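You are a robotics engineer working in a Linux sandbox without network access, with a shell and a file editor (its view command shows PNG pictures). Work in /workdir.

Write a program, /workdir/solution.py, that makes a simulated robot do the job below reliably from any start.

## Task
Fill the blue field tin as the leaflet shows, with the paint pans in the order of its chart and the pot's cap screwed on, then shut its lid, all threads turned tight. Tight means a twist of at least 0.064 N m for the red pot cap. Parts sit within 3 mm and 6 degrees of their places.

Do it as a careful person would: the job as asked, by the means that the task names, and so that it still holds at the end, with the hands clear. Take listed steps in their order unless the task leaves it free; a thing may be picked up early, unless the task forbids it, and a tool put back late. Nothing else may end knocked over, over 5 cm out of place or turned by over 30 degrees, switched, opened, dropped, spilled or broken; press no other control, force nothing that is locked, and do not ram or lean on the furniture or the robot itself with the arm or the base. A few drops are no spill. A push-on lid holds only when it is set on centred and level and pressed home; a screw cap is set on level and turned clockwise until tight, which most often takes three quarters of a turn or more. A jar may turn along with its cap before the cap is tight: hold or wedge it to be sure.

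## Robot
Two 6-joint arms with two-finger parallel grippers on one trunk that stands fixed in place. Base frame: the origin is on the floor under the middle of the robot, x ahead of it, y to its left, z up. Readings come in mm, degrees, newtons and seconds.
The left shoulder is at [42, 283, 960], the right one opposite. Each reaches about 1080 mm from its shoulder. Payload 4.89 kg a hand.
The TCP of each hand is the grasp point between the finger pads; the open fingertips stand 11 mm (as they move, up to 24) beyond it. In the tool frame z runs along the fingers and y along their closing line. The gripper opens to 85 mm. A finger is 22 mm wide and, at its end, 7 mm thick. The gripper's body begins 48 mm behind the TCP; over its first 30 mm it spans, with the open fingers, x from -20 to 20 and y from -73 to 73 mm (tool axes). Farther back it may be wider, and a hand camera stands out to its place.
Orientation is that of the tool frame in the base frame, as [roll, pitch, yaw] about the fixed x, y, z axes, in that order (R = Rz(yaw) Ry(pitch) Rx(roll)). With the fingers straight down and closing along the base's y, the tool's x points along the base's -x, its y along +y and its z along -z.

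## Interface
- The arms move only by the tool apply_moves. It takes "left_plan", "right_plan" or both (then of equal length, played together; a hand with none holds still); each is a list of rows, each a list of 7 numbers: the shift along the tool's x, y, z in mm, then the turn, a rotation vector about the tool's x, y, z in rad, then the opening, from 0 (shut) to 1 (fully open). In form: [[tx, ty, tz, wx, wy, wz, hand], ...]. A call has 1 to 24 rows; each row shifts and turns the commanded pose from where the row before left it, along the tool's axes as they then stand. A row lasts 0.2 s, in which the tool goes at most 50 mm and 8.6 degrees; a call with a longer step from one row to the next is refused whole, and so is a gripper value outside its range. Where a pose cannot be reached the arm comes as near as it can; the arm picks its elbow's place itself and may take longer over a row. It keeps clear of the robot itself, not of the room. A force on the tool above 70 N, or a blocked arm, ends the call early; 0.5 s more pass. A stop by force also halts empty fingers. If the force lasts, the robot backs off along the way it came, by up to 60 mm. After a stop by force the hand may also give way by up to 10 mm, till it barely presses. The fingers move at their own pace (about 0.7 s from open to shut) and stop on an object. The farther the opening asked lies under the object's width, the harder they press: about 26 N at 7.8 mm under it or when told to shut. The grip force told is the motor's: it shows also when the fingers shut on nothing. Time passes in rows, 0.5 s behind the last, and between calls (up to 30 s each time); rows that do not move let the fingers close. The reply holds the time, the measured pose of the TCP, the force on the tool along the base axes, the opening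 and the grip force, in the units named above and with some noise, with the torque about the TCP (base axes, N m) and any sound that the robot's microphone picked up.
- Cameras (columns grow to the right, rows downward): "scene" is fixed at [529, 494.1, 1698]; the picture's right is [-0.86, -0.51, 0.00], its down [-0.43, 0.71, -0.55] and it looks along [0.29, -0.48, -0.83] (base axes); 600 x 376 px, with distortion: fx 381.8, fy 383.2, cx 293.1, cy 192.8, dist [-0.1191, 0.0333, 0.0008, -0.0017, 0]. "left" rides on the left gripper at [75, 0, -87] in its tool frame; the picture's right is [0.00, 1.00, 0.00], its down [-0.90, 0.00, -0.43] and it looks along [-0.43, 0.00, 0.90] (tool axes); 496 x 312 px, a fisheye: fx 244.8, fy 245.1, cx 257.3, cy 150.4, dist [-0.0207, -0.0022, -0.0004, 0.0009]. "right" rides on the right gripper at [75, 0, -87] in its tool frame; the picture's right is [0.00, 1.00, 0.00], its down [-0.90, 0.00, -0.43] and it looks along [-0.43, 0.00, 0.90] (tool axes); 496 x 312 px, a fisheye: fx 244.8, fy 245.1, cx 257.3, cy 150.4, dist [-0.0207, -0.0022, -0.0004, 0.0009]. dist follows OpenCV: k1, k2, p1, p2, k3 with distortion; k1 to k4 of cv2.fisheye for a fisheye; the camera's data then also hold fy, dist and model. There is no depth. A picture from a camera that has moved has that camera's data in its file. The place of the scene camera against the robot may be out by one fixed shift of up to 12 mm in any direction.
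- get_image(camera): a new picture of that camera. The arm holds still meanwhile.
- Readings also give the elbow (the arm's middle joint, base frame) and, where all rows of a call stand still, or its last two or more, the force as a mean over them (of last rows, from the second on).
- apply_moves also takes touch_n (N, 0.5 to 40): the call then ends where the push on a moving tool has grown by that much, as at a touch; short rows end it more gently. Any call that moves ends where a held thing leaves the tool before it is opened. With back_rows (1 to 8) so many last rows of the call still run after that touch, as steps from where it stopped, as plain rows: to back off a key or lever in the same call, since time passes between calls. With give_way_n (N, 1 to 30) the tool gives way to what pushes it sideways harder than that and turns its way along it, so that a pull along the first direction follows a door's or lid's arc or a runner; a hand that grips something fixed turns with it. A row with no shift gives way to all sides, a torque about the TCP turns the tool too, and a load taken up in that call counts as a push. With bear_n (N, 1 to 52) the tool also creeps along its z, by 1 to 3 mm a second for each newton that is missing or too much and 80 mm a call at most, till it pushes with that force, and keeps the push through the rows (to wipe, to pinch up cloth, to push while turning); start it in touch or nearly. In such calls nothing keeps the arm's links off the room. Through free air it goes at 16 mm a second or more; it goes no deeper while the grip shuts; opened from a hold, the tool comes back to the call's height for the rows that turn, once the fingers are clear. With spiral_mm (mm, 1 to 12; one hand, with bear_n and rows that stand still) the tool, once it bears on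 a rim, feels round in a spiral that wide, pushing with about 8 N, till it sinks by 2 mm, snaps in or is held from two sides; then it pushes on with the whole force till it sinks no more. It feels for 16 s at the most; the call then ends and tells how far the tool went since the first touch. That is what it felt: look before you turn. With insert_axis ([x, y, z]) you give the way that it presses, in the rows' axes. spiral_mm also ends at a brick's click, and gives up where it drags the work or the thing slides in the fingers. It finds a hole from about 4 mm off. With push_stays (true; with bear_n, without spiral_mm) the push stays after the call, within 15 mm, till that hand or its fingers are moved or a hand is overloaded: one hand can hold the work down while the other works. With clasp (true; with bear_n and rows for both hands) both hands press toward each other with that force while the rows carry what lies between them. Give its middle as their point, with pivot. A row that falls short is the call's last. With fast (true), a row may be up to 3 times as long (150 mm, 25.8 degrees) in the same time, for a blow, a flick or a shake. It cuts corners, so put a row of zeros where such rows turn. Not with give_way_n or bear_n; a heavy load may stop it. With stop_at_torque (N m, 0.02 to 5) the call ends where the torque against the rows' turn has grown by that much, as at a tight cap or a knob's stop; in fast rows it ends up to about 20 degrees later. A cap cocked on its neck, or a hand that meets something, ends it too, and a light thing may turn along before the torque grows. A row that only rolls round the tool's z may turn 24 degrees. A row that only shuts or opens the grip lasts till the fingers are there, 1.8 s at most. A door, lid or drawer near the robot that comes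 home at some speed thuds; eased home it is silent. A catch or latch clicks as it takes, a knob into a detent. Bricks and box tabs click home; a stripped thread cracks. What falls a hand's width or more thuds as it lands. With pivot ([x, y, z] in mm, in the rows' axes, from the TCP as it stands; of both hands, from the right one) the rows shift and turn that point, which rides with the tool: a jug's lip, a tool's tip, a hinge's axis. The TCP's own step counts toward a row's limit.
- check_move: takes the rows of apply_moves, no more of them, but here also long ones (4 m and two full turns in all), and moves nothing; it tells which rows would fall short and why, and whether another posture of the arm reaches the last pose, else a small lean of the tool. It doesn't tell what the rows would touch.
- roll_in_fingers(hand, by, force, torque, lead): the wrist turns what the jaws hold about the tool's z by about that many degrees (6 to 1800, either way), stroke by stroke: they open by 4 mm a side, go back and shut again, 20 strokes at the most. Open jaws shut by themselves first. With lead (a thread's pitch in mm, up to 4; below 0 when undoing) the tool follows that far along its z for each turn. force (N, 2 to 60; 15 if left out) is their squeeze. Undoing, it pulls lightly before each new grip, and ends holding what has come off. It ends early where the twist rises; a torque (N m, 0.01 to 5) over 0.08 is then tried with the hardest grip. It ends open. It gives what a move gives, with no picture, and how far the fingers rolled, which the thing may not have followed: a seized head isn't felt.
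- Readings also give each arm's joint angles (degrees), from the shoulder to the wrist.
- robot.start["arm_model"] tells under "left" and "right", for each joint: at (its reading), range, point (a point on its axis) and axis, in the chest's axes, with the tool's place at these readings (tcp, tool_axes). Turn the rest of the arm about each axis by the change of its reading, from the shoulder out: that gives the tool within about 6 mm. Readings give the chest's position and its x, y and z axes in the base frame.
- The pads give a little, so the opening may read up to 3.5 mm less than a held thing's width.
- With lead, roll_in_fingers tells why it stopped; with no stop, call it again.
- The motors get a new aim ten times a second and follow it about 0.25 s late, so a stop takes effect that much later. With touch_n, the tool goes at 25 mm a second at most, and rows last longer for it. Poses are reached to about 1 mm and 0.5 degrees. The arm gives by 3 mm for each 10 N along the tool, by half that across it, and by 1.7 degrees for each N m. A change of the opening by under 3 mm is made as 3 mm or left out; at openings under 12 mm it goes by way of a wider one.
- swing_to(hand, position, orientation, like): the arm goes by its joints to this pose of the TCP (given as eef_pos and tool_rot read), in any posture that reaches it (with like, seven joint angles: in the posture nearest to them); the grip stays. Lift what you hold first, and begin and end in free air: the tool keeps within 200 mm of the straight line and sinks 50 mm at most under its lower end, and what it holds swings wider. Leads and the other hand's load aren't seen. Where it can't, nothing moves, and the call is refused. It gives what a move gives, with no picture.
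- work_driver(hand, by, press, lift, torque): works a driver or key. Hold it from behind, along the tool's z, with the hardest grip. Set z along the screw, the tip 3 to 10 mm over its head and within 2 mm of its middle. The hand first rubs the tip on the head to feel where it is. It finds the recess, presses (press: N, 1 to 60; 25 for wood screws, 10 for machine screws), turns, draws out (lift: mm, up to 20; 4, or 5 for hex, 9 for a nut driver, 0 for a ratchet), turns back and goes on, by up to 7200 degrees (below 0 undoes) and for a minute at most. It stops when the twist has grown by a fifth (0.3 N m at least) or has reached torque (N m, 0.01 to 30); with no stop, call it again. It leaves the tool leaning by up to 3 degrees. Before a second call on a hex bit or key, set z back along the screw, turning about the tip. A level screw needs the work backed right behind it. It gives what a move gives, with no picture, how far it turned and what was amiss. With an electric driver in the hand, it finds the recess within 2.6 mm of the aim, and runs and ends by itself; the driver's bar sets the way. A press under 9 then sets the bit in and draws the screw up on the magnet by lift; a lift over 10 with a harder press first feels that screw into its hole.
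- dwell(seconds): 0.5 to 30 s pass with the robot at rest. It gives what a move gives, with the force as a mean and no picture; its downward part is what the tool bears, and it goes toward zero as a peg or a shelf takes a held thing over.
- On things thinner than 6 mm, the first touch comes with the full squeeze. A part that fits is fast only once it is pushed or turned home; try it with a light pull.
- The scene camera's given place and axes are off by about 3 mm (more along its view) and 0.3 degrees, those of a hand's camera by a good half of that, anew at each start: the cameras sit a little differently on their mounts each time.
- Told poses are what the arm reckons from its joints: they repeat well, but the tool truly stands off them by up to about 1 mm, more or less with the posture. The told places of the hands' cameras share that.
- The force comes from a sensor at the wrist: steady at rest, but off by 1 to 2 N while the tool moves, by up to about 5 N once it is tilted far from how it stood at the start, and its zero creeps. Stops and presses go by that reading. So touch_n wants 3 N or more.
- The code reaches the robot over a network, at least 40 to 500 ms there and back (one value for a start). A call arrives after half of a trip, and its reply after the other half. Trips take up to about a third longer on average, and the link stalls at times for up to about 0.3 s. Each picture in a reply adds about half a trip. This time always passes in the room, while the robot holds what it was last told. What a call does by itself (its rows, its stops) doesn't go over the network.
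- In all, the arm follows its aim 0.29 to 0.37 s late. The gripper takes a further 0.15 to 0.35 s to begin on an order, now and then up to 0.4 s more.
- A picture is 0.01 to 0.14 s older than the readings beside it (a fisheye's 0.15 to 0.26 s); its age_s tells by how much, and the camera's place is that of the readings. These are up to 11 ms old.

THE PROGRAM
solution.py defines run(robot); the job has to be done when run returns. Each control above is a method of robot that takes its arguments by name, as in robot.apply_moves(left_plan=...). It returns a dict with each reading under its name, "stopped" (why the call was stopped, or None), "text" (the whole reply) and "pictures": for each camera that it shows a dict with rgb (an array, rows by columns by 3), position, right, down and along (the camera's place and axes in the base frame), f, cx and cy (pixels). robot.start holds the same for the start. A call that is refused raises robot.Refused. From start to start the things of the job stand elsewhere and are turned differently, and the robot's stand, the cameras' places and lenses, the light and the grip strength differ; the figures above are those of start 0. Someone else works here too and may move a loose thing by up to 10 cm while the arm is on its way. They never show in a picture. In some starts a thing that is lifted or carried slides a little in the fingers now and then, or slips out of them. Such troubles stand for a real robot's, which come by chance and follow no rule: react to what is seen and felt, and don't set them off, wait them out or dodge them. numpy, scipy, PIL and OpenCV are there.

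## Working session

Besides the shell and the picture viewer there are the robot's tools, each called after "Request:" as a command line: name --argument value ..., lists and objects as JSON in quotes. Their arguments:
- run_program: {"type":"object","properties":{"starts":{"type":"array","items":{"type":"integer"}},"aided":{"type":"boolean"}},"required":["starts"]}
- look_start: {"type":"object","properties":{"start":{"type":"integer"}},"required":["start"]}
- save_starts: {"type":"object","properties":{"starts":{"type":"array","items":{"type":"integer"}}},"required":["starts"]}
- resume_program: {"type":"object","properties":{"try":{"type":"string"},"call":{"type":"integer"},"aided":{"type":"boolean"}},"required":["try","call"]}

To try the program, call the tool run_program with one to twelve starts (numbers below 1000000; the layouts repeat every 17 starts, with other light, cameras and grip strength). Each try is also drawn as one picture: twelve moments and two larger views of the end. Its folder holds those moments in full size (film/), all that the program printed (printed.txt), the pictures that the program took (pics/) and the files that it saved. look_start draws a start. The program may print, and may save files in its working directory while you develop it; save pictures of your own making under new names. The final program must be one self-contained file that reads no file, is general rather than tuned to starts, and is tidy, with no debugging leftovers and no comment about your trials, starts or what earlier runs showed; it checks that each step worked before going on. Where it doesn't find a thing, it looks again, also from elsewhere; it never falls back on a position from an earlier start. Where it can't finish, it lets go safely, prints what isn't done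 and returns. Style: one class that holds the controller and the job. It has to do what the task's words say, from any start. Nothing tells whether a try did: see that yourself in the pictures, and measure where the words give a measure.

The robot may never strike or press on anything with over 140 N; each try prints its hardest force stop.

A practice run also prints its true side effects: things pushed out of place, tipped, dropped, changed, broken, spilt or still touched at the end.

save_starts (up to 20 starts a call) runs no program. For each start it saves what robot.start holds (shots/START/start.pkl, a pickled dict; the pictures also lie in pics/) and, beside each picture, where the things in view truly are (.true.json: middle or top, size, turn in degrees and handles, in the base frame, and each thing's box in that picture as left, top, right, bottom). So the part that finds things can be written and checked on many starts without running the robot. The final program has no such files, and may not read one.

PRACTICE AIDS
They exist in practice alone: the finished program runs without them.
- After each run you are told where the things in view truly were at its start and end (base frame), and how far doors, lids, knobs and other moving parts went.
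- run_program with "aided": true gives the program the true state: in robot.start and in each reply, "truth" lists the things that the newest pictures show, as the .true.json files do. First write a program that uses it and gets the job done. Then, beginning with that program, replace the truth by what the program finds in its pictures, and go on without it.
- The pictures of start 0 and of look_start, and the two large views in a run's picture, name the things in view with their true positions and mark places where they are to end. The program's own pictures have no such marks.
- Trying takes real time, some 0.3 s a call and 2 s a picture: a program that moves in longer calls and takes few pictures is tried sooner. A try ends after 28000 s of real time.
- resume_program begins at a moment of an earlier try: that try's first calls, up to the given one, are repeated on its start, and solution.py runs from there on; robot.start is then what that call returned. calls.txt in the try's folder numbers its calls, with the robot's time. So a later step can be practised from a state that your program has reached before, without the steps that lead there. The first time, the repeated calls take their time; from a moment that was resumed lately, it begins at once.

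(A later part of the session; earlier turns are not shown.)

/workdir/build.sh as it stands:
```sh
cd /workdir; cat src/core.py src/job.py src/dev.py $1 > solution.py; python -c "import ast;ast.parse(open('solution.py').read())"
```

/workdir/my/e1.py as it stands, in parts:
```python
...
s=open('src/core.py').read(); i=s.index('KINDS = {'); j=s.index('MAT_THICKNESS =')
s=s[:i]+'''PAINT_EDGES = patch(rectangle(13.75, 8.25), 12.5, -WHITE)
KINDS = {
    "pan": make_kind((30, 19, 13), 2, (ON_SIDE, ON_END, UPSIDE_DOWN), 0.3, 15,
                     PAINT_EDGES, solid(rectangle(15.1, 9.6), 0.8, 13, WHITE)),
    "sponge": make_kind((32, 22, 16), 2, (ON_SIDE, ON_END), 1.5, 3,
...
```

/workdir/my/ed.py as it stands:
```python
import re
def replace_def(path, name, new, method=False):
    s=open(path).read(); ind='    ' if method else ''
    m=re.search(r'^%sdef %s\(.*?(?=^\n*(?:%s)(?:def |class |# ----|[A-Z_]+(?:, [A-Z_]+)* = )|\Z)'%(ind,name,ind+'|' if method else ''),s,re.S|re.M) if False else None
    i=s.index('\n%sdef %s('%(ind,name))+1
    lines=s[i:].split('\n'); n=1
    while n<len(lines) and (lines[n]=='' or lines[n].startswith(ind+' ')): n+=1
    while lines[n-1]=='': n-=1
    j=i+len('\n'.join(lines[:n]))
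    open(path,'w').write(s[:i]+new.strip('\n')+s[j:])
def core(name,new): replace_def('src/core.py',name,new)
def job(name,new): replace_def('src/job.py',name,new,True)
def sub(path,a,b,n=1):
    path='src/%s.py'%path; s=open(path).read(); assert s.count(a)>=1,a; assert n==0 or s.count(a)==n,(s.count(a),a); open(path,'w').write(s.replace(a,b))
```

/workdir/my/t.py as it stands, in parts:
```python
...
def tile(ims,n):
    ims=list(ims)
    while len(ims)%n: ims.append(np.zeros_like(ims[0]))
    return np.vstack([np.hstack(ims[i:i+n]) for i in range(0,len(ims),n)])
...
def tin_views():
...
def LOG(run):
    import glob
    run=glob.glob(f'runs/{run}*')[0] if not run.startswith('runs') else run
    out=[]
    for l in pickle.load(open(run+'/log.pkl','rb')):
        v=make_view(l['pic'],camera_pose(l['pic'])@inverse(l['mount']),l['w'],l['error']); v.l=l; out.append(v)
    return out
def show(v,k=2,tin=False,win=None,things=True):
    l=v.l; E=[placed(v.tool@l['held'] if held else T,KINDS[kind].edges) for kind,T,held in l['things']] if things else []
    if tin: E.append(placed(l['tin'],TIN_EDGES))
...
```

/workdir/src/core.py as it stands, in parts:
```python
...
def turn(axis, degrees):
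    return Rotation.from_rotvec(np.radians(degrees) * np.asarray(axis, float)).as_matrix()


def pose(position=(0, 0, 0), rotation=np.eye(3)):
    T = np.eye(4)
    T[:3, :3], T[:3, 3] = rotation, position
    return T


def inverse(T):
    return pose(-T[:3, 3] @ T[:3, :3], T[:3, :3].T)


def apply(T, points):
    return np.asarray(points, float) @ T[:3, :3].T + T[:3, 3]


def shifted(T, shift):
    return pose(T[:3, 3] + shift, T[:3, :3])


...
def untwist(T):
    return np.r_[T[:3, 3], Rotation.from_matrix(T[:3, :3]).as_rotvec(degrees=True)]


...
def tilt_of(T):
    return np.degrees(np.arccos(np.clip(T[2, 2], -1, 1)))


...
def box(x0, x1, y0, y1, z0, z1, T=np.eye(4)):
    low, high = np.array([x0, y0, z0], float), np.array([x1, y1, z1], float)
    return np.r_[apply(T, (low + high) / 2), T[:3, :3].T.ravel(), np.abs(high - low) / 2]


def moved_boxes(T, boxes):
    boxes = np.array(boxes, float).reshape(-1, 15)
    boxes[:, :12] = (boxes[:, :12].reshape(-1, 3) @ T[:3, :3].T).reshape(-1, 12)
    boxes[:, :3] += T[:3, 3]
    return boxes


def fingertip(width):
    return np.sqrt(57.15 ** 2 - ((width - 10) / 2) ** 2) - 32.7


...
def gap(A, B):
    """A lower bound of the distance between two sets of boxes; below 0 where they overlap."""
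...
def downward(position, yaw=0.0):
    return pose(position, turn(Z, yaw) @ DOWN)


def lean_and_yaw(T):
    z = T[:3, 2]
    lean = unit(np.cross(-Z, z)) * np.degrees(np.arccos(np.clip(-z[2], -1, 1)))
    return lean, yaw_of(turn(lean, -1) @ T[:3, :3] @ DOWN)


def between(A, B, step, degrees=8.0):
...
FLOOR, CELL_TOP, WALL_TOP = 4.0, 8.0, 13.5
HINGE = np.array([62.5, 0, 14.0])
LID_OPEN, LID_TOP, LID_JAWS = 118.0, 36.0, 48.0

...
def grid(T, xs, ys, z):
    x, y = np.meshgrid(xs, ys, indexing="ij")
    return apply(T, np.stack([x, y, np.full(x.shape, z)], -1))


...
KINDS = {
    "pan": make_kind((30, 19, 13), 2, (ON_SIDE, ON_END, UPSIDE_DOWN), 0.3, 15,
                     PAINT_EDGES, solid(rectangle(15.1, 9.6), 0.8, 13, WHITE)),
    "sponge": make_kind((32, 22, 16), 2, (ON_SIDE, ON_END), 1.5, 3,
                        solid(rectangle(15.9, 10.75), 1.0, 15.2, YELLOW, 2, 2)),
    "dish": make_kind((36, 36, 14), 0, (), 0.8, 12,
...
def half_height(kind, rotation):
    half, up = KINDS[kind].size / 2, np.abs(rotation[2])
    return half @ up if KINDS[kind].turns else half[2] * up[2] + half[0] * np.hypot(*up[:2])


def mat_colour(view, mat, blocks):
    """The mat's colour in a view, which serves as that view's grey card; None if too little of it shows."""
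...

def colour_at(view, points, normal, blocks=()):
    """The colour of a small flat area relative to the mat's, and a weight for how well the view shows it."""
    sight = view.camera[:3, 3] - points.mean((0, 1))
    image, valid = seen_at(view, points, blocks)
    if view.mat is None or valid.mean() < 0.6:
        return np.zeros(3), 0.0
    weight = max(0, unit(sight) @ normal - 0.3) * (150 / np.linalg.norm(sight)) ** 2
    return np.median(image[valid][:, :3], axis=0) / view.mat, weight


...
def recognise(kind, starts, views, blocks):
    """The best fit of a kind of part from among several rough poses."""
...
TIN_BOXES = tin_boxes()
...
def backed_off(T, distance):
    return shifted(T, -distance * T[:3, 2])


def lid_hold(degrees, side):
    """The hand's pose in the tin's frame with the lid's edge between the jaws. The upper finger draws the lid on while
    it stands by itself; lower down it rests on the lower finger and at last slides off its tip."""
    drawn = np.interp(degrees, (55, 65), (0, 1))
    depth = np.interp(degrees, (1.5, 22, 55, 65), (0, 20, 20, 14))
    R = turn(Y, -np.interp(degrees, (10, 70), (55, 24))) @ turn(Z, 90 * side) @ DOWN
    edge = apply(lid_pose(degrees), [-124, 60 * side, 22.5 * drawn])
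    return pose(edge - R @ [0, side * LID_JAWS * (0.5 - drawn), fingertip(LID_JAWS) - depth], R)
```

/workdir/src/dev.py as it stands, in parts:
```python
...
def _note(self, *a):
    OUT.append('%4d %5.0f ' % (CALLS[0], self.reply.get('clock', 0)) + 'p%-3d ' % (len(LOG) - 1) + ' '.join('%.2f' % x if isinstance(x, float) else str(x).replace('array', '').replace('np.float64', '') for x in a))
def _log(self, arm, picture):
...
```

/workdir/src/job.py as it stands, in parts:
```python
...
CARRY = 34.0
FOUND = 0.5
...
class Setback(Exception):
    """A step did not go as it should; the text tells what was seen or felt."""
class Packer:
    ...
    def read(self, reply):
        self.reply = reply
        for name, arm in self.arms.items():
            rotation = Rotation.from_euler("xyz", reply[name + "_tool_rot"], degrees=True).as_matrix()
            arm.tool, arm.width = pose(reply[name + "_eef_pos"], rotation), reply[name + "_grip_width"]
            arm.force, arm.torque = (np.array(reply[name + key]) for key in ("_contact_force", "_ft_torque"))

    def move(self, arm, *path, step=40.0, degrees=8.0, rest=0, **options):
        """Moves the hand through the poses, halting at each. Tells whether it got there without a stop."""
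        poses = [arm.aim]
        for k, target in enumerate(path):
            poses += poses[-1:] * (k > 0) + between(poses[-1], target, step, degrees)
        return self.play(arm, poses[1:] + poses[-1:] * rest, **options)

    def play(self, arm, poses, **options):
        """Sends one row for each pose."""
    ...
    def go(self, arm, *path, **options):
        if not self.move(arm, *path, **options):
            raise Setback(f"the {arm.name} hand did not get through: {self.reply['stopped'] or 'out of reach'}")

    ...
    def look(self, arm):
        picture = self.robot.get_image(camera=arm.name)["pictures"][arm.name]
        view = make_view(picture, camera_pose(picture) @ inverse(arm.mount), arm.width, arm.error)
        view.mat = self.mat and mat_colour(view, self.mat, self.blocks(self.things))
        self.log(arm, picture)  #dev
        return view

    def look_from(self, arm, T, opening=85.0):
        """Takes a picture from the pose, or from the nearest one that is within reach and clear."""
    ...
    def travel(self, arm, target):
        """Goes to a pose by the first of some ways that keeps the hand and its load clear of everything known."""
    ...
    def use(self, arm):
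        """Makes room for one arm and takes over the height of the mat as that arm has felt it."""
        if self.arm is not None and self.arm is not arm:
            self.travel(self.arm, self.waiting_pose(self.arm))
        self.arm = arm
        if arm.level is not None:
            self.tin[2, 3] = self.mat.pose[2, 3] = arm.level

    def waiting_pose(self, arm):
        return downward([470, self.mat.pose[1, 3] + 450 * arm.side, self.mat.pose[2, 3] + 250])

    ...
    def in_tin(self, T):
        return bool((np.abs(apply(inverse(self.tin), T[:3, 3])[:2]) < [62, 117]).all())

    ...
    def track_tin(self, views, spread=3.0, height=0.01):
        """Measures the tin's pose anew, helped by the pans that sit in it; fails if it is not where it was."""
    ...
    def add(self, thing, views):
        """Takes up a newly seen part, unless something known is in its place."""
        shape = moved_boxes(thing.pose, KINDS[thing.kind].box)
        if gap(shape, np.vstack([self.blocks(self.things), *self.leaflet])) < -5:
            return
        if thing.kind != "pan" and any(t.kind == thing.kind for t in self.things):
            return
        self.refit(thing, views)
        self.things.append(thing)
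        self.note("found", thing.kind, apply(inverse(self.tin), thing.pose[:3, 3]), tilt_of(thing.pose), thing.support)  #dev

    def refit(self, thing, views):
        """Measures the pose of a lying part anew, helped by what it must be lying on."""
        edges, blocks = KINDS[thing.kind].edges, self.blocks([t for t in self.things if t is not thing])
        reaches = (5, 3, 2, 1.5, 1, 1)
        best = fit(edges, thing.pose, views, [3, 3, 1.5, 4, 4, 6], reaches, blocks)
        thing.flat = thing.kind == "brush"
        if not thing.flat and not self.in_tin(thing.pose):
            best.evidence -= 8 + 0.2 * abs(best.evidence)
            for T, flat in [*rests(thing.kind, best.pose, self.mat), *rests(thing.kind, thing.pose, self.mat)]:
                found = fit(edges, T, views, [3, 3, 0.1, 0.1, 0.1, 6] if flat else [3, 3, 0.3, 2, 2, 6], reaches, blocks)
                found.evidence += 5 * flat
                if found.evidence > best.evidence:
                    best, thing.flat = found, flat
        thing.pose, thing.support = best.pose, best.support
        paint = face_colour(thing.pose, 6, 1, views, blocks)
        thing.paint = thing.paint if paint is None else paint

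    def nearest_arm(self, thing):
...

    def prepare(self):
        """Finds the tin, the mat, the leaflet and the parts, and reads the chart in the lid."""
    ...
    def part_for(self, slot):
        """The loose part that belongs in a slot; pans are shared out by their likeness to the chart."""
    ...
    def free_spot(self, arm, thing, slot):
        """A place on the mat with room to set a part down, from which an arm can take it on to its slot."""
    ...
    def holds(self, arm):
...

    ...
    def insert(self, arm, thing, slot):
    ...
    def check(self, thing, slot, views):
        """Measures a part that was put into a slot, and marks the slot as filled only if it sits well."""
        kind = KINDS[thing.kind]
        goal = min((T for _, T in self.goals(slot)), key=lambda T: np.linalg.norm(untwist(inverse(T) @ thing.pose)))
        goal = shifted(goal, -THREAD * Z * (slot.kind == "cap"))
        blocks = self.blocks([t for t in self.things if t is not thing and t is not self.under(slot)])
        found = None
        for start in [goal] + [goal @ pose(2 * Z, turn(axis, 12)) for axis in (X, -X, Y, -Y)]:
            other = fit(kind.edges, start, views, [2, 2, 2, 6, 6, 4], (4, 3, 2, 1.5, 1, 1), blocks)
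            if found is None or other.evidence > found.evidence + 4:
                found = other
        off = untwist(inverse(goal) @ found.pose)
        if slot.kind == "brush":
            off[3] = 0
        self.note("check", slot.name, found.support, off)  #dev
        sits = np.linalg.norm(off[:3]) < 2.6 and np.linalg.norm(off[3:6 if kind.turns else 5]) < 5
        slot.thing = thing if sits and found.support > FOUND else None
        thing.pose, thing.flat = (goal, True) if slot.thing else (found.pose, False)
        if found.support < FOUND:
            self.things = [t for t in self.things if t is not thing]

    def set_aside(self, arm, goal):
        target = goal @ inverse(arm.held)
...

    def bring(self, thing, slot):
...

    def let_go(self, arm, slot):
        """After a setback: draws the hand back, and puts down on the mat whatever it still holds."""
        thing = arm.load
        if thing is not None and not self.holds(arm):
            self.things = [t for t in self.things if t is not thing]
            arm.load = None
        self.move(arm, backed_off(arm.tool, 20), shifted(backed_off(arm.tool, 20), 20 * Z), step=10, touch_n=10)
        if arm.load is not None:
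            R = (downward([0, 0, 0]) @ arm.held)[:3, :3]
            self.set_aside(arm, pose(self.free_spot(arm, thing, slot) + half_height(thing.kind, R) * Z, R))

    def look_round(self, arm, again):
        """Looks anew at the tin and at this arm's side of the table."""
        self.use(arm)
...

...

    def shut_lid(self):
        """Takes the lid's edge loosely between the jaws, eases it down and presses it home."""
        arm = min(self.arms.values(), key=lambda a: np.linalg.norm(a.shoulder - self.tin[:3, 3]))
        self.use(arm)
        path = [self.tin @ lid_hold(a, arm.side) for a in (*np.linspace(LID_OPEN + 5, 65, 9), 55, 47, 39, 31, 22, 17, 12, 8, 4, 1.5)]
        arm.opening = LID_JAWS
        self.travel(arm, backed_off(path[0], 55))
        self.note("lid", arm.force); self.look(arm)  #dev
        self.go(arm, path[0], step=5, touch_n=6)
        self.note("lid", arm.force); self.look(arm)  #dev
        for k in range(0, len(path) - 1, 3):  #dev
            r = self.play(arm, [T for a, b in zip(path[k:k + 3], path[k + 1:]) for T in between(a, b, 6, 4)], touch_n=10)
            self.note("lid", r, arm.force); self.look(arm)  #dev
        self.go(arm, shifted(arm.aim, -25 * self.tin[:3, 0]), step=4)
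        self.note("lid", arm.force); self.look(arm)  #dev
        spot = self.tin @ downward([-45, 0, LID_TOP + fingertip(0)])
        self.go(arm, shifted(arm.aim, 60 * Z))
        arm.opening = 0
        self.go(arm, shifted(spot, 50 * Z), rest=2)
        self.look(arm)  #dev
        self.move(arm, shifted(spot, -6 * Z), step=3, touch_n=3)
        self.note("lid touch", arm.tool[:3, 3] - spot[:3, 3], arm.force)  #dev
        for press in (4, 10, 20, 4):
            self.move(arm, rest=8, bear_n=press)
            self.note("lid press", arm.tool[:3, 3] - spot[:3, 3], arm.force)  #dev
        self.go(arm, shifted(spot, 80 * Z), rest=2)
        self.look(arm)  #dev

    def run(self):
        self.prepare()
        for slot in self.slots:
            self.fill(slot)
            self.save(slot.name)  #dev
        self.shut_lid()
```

Request:
resume_program --try "016_start17" --call 558 --aided true

```text
start 17: the program ran to its end; ended at 1010 s after 29 calls; force stops 0; side effects: none; picture: runs/019_start17/film.png
truly, at the start (base frame, mm): blue field tin middle [788.0, -55.0, 769.0], turned -90.0 degrees; yellow paint pan middle [912.0, -415.0, 764.0], turned 11.0 degrees; orange paint pan middle [821.0, 325.0, 760.0], turned -84.0 degrees; red paint pan middle [800.0, -326.0, 764.0], turned -73.0 degrees; pink paint pan middle [795.0, 171.0, 764.0], turned 178.0 degrees; purple paint pan middle [735.0, 148.0, 764.0], turned 93.0 degrees; blue paint pan middle [719.0, -343.0, 764.0], turned -8.0 degrees; teal paint pan middle [810.0, 114.0, 764.0], turned -93.0 degrees; green paint pan middle [897.0, -325.0, 764.0], turned 116.0 degrees; beige paint pan middle [863.0, 151.0, 764.0], turned 159.0 degrees; brown paint pan middle [771.0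, -439.0, 759.0], turned -98.0 degrees; grey paint pan middle [801.0, -382.0, 764.0], turned 113.0 degrees; black paint pan middle [775.0, 242.0, 764.0], turned -173.0 degrees; small wiping sponge middle [732.0, 328.0, 763.0], turned 30.0 degrees; little mixing dish middle [905.0, 334.0, 757.0], turned 95.0 degrees; square water pot middle [907.0, -246.0, 770.0], turned -78.0 degrees
truly, at the end (base frame, mm): blue field tin middle [789.0, -55.0, 769.0], turned -90.0 degrees; yellow paint pan middle [815.0, 13.0, 768.0], turned 90.0 degrees; orange paint pan middle [815.0, -9.0, 768.0], turned 90.0 degrees; red paint pan middle [815.0, -32.0, 768.0], turned 90.0 degrees; pink paint pan middle [815.0, -54.0, 768.0], turned -89.0 degrees; purple paint pan middle [815.0, -77.0, 768.0], turned -90.0 degrees; blue paint pan middle [815.0, -99.0, 768.0], turned -90.0 degrees; teal paint pan middle [761.0, 13.0, 768.0], turned -90.0 degrees; green paint pan middle [761.0, -9.0, 768.0], turned -90.0 degrees; beige paint pan middle [761.0, -32.0, 768.0], turned -90.0 degrees; brown paint pan middle [761.0, -54.0, 768.0], turned 91.0 degrees; grey paint pan middle [761.0, -76.0, 770.0], turned 90.0 degrees; black paint pan middle [761.0, -99.0, 768.0], turned -90.0 degrees; small wiping sponge middle [758.0, 41.0, 772.0], turned 90.0 degrees; little mixing dish middle [759.0, -143.0, 769.0], turned -81.0 degrees; square water pot middle [817.0, -142.0, 774.0], turned 91.0 degrees
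real 1045 s, 587 calls, 11 pictures
```

```bash
cd /workdir && cat runs/019_start17/notes.txt | cut -c1-260; cat > my/a3.py <<'E'
import sys; sys.path.insert(0,'my')
from t import *
L=LOG(sys.argv[1]); idx=eval(sys.argv[2]); n=int(sys.argv[3])
ims=[]
for i in idx:
    if i<len(L):
        im=np.ascontiguousarray(L[i].rgb[:,:,::-1]); cv2.putText(im,str(i),(5,20),0,.6,(0,255,255),1); ims.append(im)
cv2.imwrite('pics/a3.png',tile(ims,n))
E
python my/a3.py 019_start17 'range(12)' 3
```

```text
 560   963 p-1  lid [-0.5  0.2 -0.3]
 562   967 p0   lid [-0.4  0.3 -0.2]
 564   970 p1   lid True [ 0.5  0.5 -0.2]
 566   973 p2   lid True [-0.1  0.  -0.4]
 568   975 p3   lid True [-0.7  0.7 -0.2]
 570   979 p4   lid True [-0.5  1.1 -1.3]
 572   981 p5   lid True [-0.7  0.3 -0.8]
 574      REPLY right joints allow a turn about the tool's z of: [70.0, -270.0] | heard: thud
 574   984 p6   lid True [ 0.1  0.9 -1. ]
 576   986 p7   lid [ 0.3  0.4 -1.2]
 581   998 p9   lid touch [-0.9 -0.2 -0.5] [-0.3  1.1  0.8]
 582  1000 p9   lid press [-0.9 -0.2 -0.5] [-1.4  0.7  4.3]
 583  1003 p9   lid press [-0.8 -0.1 -0.6] [-2.8 -0.1 10. ]
 584  1005 p9   lid press [-0.8 -0.2 -0.7] [-2.9  1.  19.4]
 585  1008 p9   lid press [-0.9 -0.3 -0.5] [0.6 2.5 3.9]
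```

View /workdir/pics/a3.png

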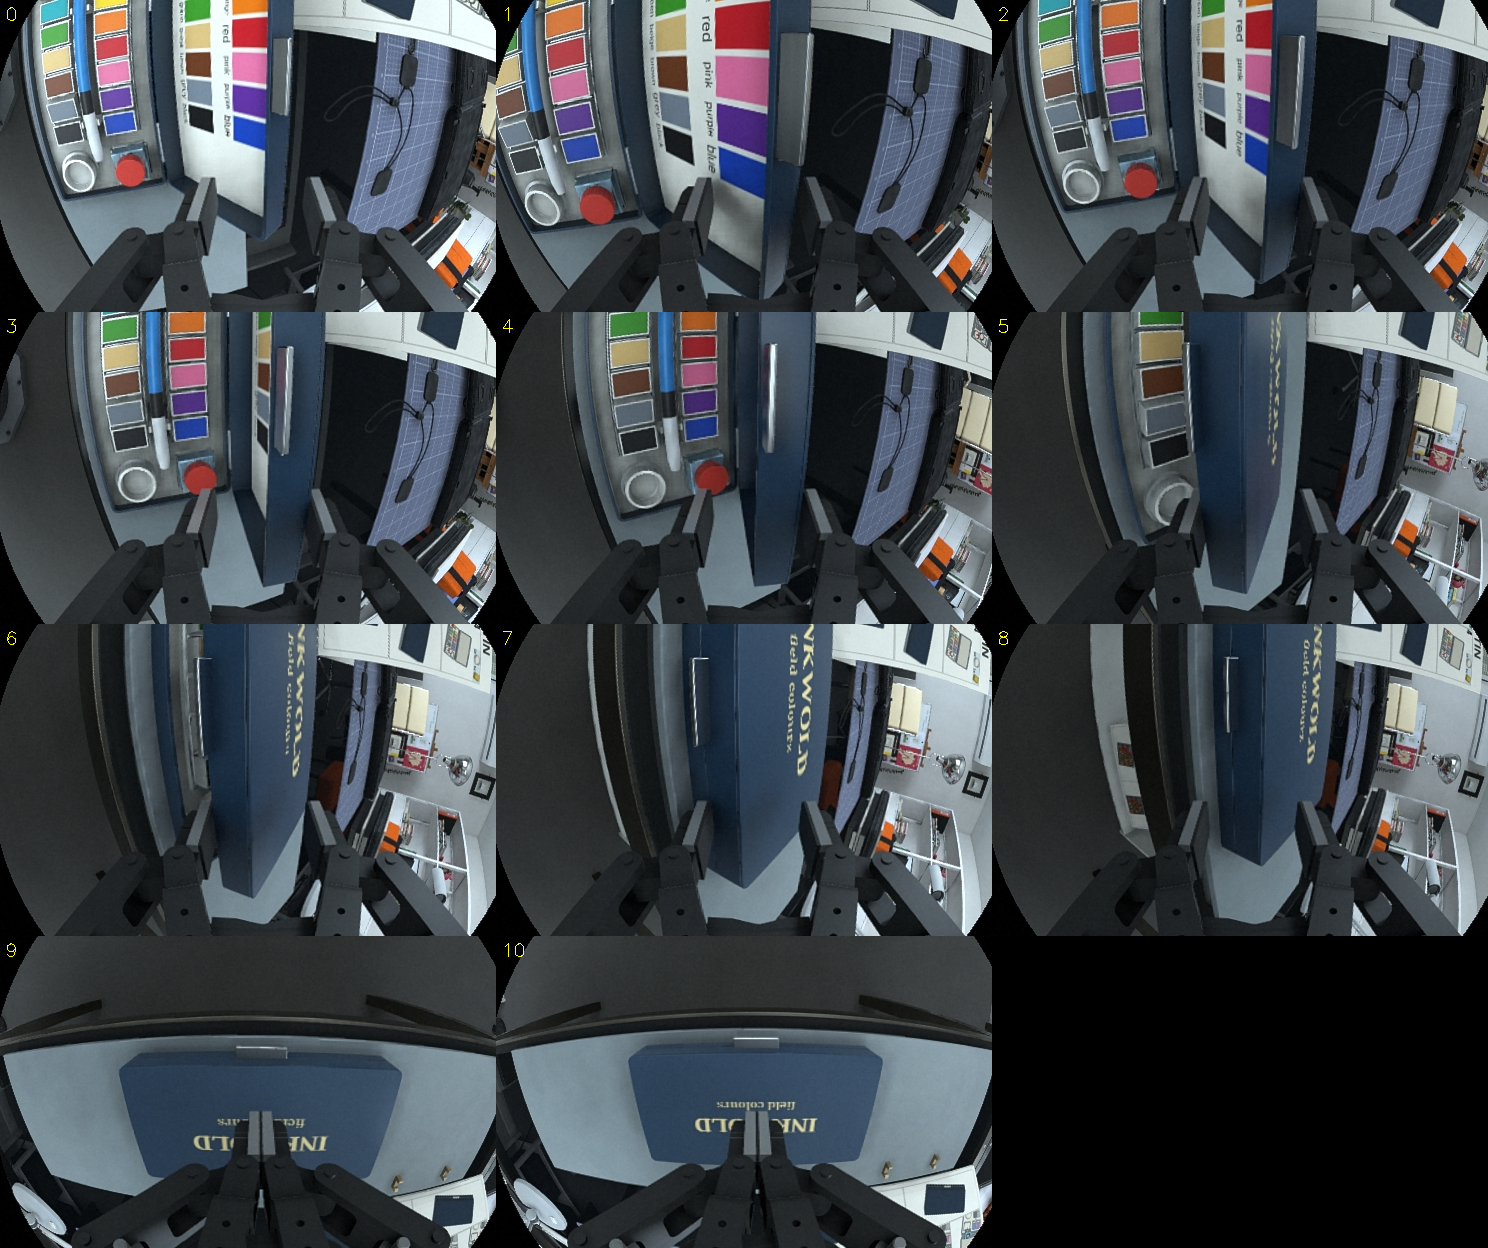

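```bash
cd /workdir && cat > my/e3.py <<'E'
import sys; sys.path.insert(0,'my')
from ed import *
sub('core','LID_OPEN, LID_TOP, LID_JAWS = 118.0, 36.0, 48.0','LID_OPEN, LID_TOP, LID_JAWS = 118.0, 35.5, 48.0')
sub('core','depth = np.interp(degrees, (1.5, 22, 55, 65), (0, 20, 20, 14))','depth = np.interp(degrees, (1.5, 8, 22, 55, 65), (1, 9, 20, 20, 14))')
sub('core','''def colour_at(view''','''def fallen_guesses(kind, point, tin, blocks):
    """Poses in which a part could be lying in the tin over a point of its floor, on whatever is there."""
    k = KINDS[kind]
    heights = np.arange(CELL_TOP, 30)
    top = next((z for z in heights if gap(box(-4, 4, -4, 4, z + 0.1, 40, pose(point, tin[:3, :3]))[None], blocks) > 0), 30)
    for attitude in (np.eye(3), *k.attitudes):
        upright = abs(attitude[2, 2]) > 0.5
        for yaw in range(0, 360 // (k.turns or 12) if upright else 360, 30):
            R = tin[:3, :3] @ turn(Z, yaw) @ attitude
            yield pose(point + (top - 1 + half_height(kind, R)) * Z, R)


def colour_at(view''')
job('shut_lid','''
    def shut_lid(self):
        """Takes the lid's edge loosely between the jaws, eases it down, and feels whether it is home."""
        arm = min(self.arms.values(), key=lambda a: np.linalg.norm(a.shoulder - self.tin[:3, 3]))
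        self.use(arm)
        for _ in range(3):
            self.track_tin([self.look_from(arm, self.tin @ downward([-30, 0, 170]), LID_JAWS)])
            path = [self.tin @ lid_hold(a, arm.side)
                    for a in (*np.linspace(LID_OPEN + 5, 65, 9), 55, 47, 39, 31, 22, 17, 12, 8, 4, 1.5)]
            path = [backed_off(path[0], 55), *path, shifted(path[-1], -25 * self.tin[:3, 0])]
            self.travel(arm, path[0])
            through = self.play(arm, [T for a, b in zip(path, path[1:]) for T in between(a, b, 5, 4)], touch_n=8)
            self.go(arm, backed_off(arm.aim, 20 if through else 55), shifted(backed_off(arm.aim, 55), 40 * Z), step=15)
            spot = self.tin @ downward([-45, 0, LID_TOP + fingertip(0)], 90 * arm.side)
            arm.opening = 0
            self.go(arm, shifted(spot, 110 * Z), rest=2)
            if not self.move(arm, shifted(spot, -5 * Z), step=5, touch_n=4):
                self.move(arm, rest=8, bear_n=6)
            height = arm.tool[2, 3] - spot[2, 3]
            self.note("lid", through, height)  #dev
            self.go(arm, shifted(spot, 110 * Z))
            if abs(height) < 2:
                self.shut = True
                return
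        raise Setback("the lid does not shut")

    def park(self):
        for arm in sorted(self.arms.values(), key=lambda a: a is not self.arm):
            if self.mat is not None:
                self.travel(arm, self.waiting_pose(arm))
''')
sub('job','''    def refit(self, thing, views):''','''    def tin_views(self, arm):
        """Four views that together show each place in the tin at least twice."""
        places = sorted(((-15, 90), (75, 90), (15, -90), (-75, -90)), key=lambda p: abs(p[1] - lean_and_yaw(arm.aim)[1]))
        views = [self.look_from(arm, self.tin @ downward([-10, y, 85], yaw)) for y, yaw in places]
        if not self.track_tin(views):
            raise Setback("the tin is not where it was")
        return views

    def search_inside(self, arm, lost):
        """Looks for a part that has fallen into the tin, beginning near where it was last known to be."""
        self.things = [t for t in self.things if t is not lost]
        views, blocks = self.tin_views(arm), self.blocks(self.things)
        points = grid(self.tin, np.arange(-48, 49, 8.0), np.arange(-104, 105, 8.0), 0).reshape(-1, 3)
        points = points[np.argsort(np.linalg.norm(points - lost.pose[:3, 3], axis=1))]
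        found = []
        for near in np.array_split(points, 27):
            starts = [T for point in near for T in fallen_guesses(lost.kind, point, self.tin, blocks)]
            found.append(recognise(lost.kind, starts, views, blocks))
            f = found[-1]; self.note("inside", f.support, f.evidence, untwist(inverse(self.tin) @ f.pose), tilt_of(f.pose), f.paint)  #dev
            if found[-1].support > 0.62 and found[-1].evidence > 30:
                break
        best = max(found, key=lambda f: f.evidence)
        if best.support > FOUND:
            best.paint = lost.paint
            self.add(best, views)

    def refit(self, thing, views):''')
sub('job','''        if gap(shape, np.vstack([self.blocks(self.things), *self.leaflet])) < -5:''','''        if gap(shape, np.vstack([self.blocks(self.things), *self.leaflet])) < -6:''')
sub('job','''        if found.support < FOUND:
            self.things = [t for t in self.things if t is not thing]
''','''        if found.support < FOUND:
            raise Setback(f"the {slot.name} is not to be seen in its place")
''')
job('let_go','''
    def let_go(self, arm, slot):
        """After a setback: draws the hand back, and puts down on the mat whatever it still holds."""
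        thing = arm.load
        if thing is not None:
            thing.pose = arm.tool @ arm.held
            if not self.holds(arm):
                arm.load = None
        self.move(arm, backed_off(arm.tool, 20), shifted(backed_off(arm.tool, 20), 20 * Z), step=10, touch_n=10)
        if arm.load is not None:
            R = (downward([0, 0, 0]) @ arm.held)[:3, :3]
            self.set_aside(arm, pose(self.free_spot(arm, thing, slot) + half_height(thing.kind, R) * Z, R))
''')
job('fill','''
    def find_again(self, slot, lost, again):
        """Looks for a slot's part, first where it was last known to be and then everywhere else."""
        near = self.nearest_arm(lost) if lost else self.arm
        places = [near, *(a for a in self.arms.values() if a is not near)]
        if lost is not None:
            places.insert(0 if self.in_tin(lost.pose) else 1, None)
            self.things = [t for t in self.things if t is not lost]
        for arm in places:
            if arm is None:
                self.search_inside(self.arm, lost)
            else:
                self.look_round(arm, again)
            if self.part_for(slot) is not None:
                return

    def fill(self, slot):
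        """Puts the slot's part in, with a fresh look after each setback."""
        last, upset, searches = None, False, 0
        for _ in range(12):
            try:
                if upset:
                    self.let_go(self.arm, slot)
                if upset or self.part_for(slot) is None:
                    self.find_again(slot, last, searches)
                upset = False
                if self.part_for(slot) is None:
                    searches += 1
                    if searches > 3:
                        break
                else:
                    last = self.part_for(slot)
                    self.bring(last, slot)
            except Setback as setback:
                print(f"Trying again: {setback}.")
                self.note("SETBACK", setback)  #dev
                upset = True
            if slot.thing is not None:
                return
        self.let_go(self.arm, slot)
        raise Setback(f"the {slot.name} could not be {'put in' if last else 'found'}")

    def inspect(self):
        """Checks once more all that is in the tin."""
        views = self.tin_views(self.arm)
        for slot in self.slots:
            if slot.thing is not None:
                self.check(slot.thing, slot, views)
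''')
job('run','''
    def run(self):
        self.prepare()
        for slot in self.slots[:-1]:
            self.fill(slot)
            self.save(slot.name)  #dev
        self.inspect()
        for slot in self.slots:
            if slot.thing is None:
                self.fill(slot)
        self.save("all")  #dev
        self.shut_lid()
        self.park()
''')
E
python my/e3.py && cat > my/x4.py <<'E'
def _exp(j):
    j.leaflet=j.fixtures[2:3]
    for a in j.arms.values(): a.force=a.torque=np.zeros(3)
    rng=np.random.default_rng(SEED); slot=j.slots[8]; real=j.insert; n=[0]; T1=time.time()
    def drop(arm,thing,slot):
        n[0]+=1
        if n[0]>DROPS or time.time()-T1>2400: return real(arm,thing,slot)
        p=np.array([rng.uniform(-40,40),rng.uniform(-95,95),0]); yaw=rng.uniform(-90,90); d=turn(Z,rng.choice([90,-90])+rng.uniform(-30,30))@X
        T=j.tin@downward(p+(CARRY+6.5+23.3)*Z,yaw)
        j.travel(arm,shifted(T,-45*d)); A=arm.aim
        poses=[shifted(A,20*d),shifted(A,40*d),shifted(A,60*d),shifted(A,80*d)]
        steps=[untwist(inverse(a)@b) for a,b in zip([arm.aim]+poses,poses)]
        j.read(j.robot.apply_moves(**{arm.name+'_plan':[[*map(float,s[:3]),0,0,0,44/85] for s in steps]})); arm.aim=poses[-1]; arm.opening=44
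        j.move(arm,rest=4); j.look(arm)
        tr=[t for t in j.robot.truth or [] if 'beige' in t['name']]
        j.note('DROPPED at',p,[(apply(inverse(j.tin),t['centre']),t['yaw'],t['tilt']) for t in tr])
        raise Setback('dropped')
    j.insert=drop
    for k in range(DROPS+1):
        try: j.fill(slot)
        except Setback as e: j.note('GAVE UP',e); 
        if slot.thing or time.time()-T1>2800: break
SEED,DROPS=1,8
RESUME=('/workdir/runs/016_start31/state/273.pkl',273,_exp)
E
sh build.sh my/x4.py; sed -i "s/OUT.append('%4d %5.0f '/OUT.append('%4d %5.0f '/" src/dev.py; python - <<'E'
import sys,time; sys.path.insert(0,'/workdir'); sys.path.insert(0,'/workdir/my')
import os; os.chdir('/workdir')
from t import *
L=LOG('018_start31'); v=L[5:9]; l=L[6].l
B=np.vstack([moved_boxes(l['tin'],TIN_BOXES)]+[moved_boxes(P,KINDS[k].box) for k,P,h in l['things']])
t0=time.time(); S=list(fallen_guesses('pan',l['tin'][:3,3]+[-27,0,0],l['tin'],B)); print(len(S),time.time()-t0)
recognise('pan',S,v,B); print(time.time()-t0)
E
```

```text
36 0.0013213157653808594Traceback (most recent call last):
  File "<stdin>", line 7, in <module>
  File "/workdir/src/core.py", line 571, in recognise
    rough = [rated(fit(edges, T, views, [4, 4, 1, 3, 3, 12], (4, 2.5, 1.5), blocks)) for T in starts]
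             ~~~~~^^^^^^^^^^^^^^^^^^^^^^^^^^^^^^^^^^^^^^^^^^^^^^^^^^^^^^^^^^^^^^^^^^
  File "/workdir/src/core.py", line 566, in rated
    base = face_colour(found.pose, -6, -1, views, blocks) if kind == "pan" else None
           ~~~~~~~~~~~^^^^^^^^^^^^^^^^^^^^^^^^^^^^^^^^^^^
  File "/workdir/src/core.py", line 547, in face_colour
    colours, weights = zip(*(colour_at(view, points, facing * T[:3, 2], blocks) for view in views))
                       ~~~^^^^^^^^^^^^^^^^^^^^^^^^^^^^^^^^^^^^^^^^^^^^^^^^^^^^^^^^^^^^^^^^^^^^^^^^^
  File "/workdir/src/core.py", line 547, in <genexpr>
    colours, weights = zip(*(colour_at(view, points, facing * T[:3, 2], blocks) for view in views))
                             ~~~~~~~~~^^^^^^^^^^^^^^^^^^^^^^^^^^^^^^^^^^^^^^^^^
  File "/workdir/src/core.py", line 538, in colour_at
    if view.mat is None or valid.mean() < 0.6:
       ^^^^^^^^
AttributeError: 'types.SimpleNamespace' object has no attribute 'mat'
```

```bash
cd /workdir && python - <<'E'
import sys
sys.path.insert(0,'my')
s=open('my/t.py').read()
s=s.replace("v.l=l; out.append(v)\n    return out\ndef show","v.l=l; out.append(v)\n        v.mat=l['mat'] and mat_colour(v,l['mat'],np.vstack([moved_boxes(l['tin'],TIN_BOXES)]+[moved_boxes(P,KINDS[k].box) for k,P,h in l['things']]))\n    return out\ndef show")
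open('my/t.py','w').write(s)
import time
from t import *
L=LOG('018_start31'); v=L[5:9]; l=L[6].l
B=np.vstack([moved_boxes(l['tin'],TIN_BOXES)]+[moved_boxes(P,KINDS[k].box) for k,P,h in l['things']])
t0=time.time(); S=list(fallen_guesses('pan',l['tin'][:3,3]+[-27,0,0],l['tin'],B)); print(len(S),time.time()-t0)
recognise('pan',S,v,B); print(time.time()-t0)
E
```

```text
36 0.0012047290802001953
0.44394516944885254
```

Request:
resume_program --try "016_start31" --call 273 --aided true

```text
start 31: the program ran to its end; ended at 2129 s after 699 calls; force stops 0; side effects: none; picture: runs/020_start31/film.png
truly, at the start (base frame, mm): blue field tin middle [638.0, -5.0, 769.0], turned -90.0 degrees; yellow paint pan middle [768.0, -287.0, 764.0], turned -83.0 degrees; orange paint pan middle [683.0, 262.0, 764.0], turned -136.0 degrees; red paint pan middle [568.0, -367.0, 764.0], turned 140.0 degrees; pink paint pan middle [740.0, 361.0, 764.0], turned -61.0 degrees; purple paint pan middle [579.0, 182.0, 764.0], turned 158.0 degrees; blue paint pan middle [692.0, -390.0, 760.0], turned -147.0 degrees; teal paint pan middle [641.0, 384.0, 756.0], turned 121.0 degrees; green paint pan middle [728.0, -163.0, 764.0], turned 130.0 degrees; beige paint pan middle [710.0, 212.0, 764.0], turned 138.0 degrees; brown paint pan middle [641.0, -194.0, 764.0], turned -31.0 degrees; grey paint pan middle [687.0, -228.0, 764.0], turned -14.0 degrees; black paint pan middle [654.0, 200.0, 764.0], turned 106.0 degrees; small wiping sponge middle [599.0, 286.0, 766.0], turned 8.0 degrees; little mixing dish middle [675.0, 325.0, 765.0], turned -90.0 degrees; square water pot middle [620.0, -373.0, 770.0], turned 48.0 degrees
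truly, at the end (base frame, mm): blue field tin middle [638.0, -4.0, 769.0], turned -90.0 degrees; yellow paint pan middle [664.0, 64.0, 768.0], turned 90.0 degrees; orange paint pan middle [664.0, 42.0, 768.0], turned 90.0 degrees; red paint pan middle [664.0, 20.0, 768.0], turned 90.0 degrees; pink paint pan middle [664.0, -3.0, 768.0], turned 90.0 degrees; purple paint pan middle [663.0, -26.0, 768.0], turned -90.0 degrees; blue paint pan middle [663.0, -48.0, 768.0], turned 90.0 degrees; teal paint pan middle [610.0, 64.0, 768.0], turned 90.0 degrees; green paint pan middle [610.0, 42.0, 768.0], turned 89.0 degrees; beige paint pan middle [589.0, 72.0, 776.0], turned 0.0 degrees; brown paint pan middle [641.0, -194.0, 764.0], turned -31.0 degrees; grey paint pan middle [687.0, -228.0, 764.0], turned -14.0 degrees; black paint pan middle [654.0, 200.0, 764.0], turned 106.0 degrees; small wiping sponge middle [599.0, 286.0, 766.0], turned 8.0 degrees; little mixing dish middle [675.0, 325.0, 765.0], turned -90.0 degrees; square water pot middle [620.0, -373.0, 770.0], turned 48.0 degrees
truly, parts that move: field tin lid turns from 0 (shut) to 118 (open) degrees: 118 at the start, 118 to 118 on the way, 118 at the end
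Trying again: dropped.
Trying again: dropped.
Trying again: the paint pan 9 is not where it was.
Trying again: the paint pan 9 is not where it was.
Trying again: the paint pan 9 is not where it was.
Trying again: dropped.
Trying again: the paint pan 9 is not where it was.
Trying again: the paint pan 9 is not where it was.
Trying again: the paint pan 9 is not where it was.
Trying again: the paint pan 9 is not where it was.
Trying again: the paint pan 9 is not where it was.
Trying again: the paint pan 9 is not where it was.
Trying again: the paint pan 9 is not where it was.
Trying again: the paint pan 9 is not where it was.
Trying again: the paint pan 9 is not where it was.
Trying again: the paint pan 9 cannot be taken where it lies.
Trying again: the paint pan 9 is not where it was.
Trying again: the paint pan 9 is not where it was.
Trying again: the paint pan 9 is not where it was.
Trying again: the paint pan 9 is not where it was.
Trying again: the paint pan 9 is not where it was.
Trying again: the paint pan 9 is not where it was.
Trying again: the fingers did not shut well on the pan.
Trying again: the paint pan 9 is not where it was.
Trying again: the paint pan 9 is not where it was.
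real 2803 s, 972 calls, 269 pictures
```

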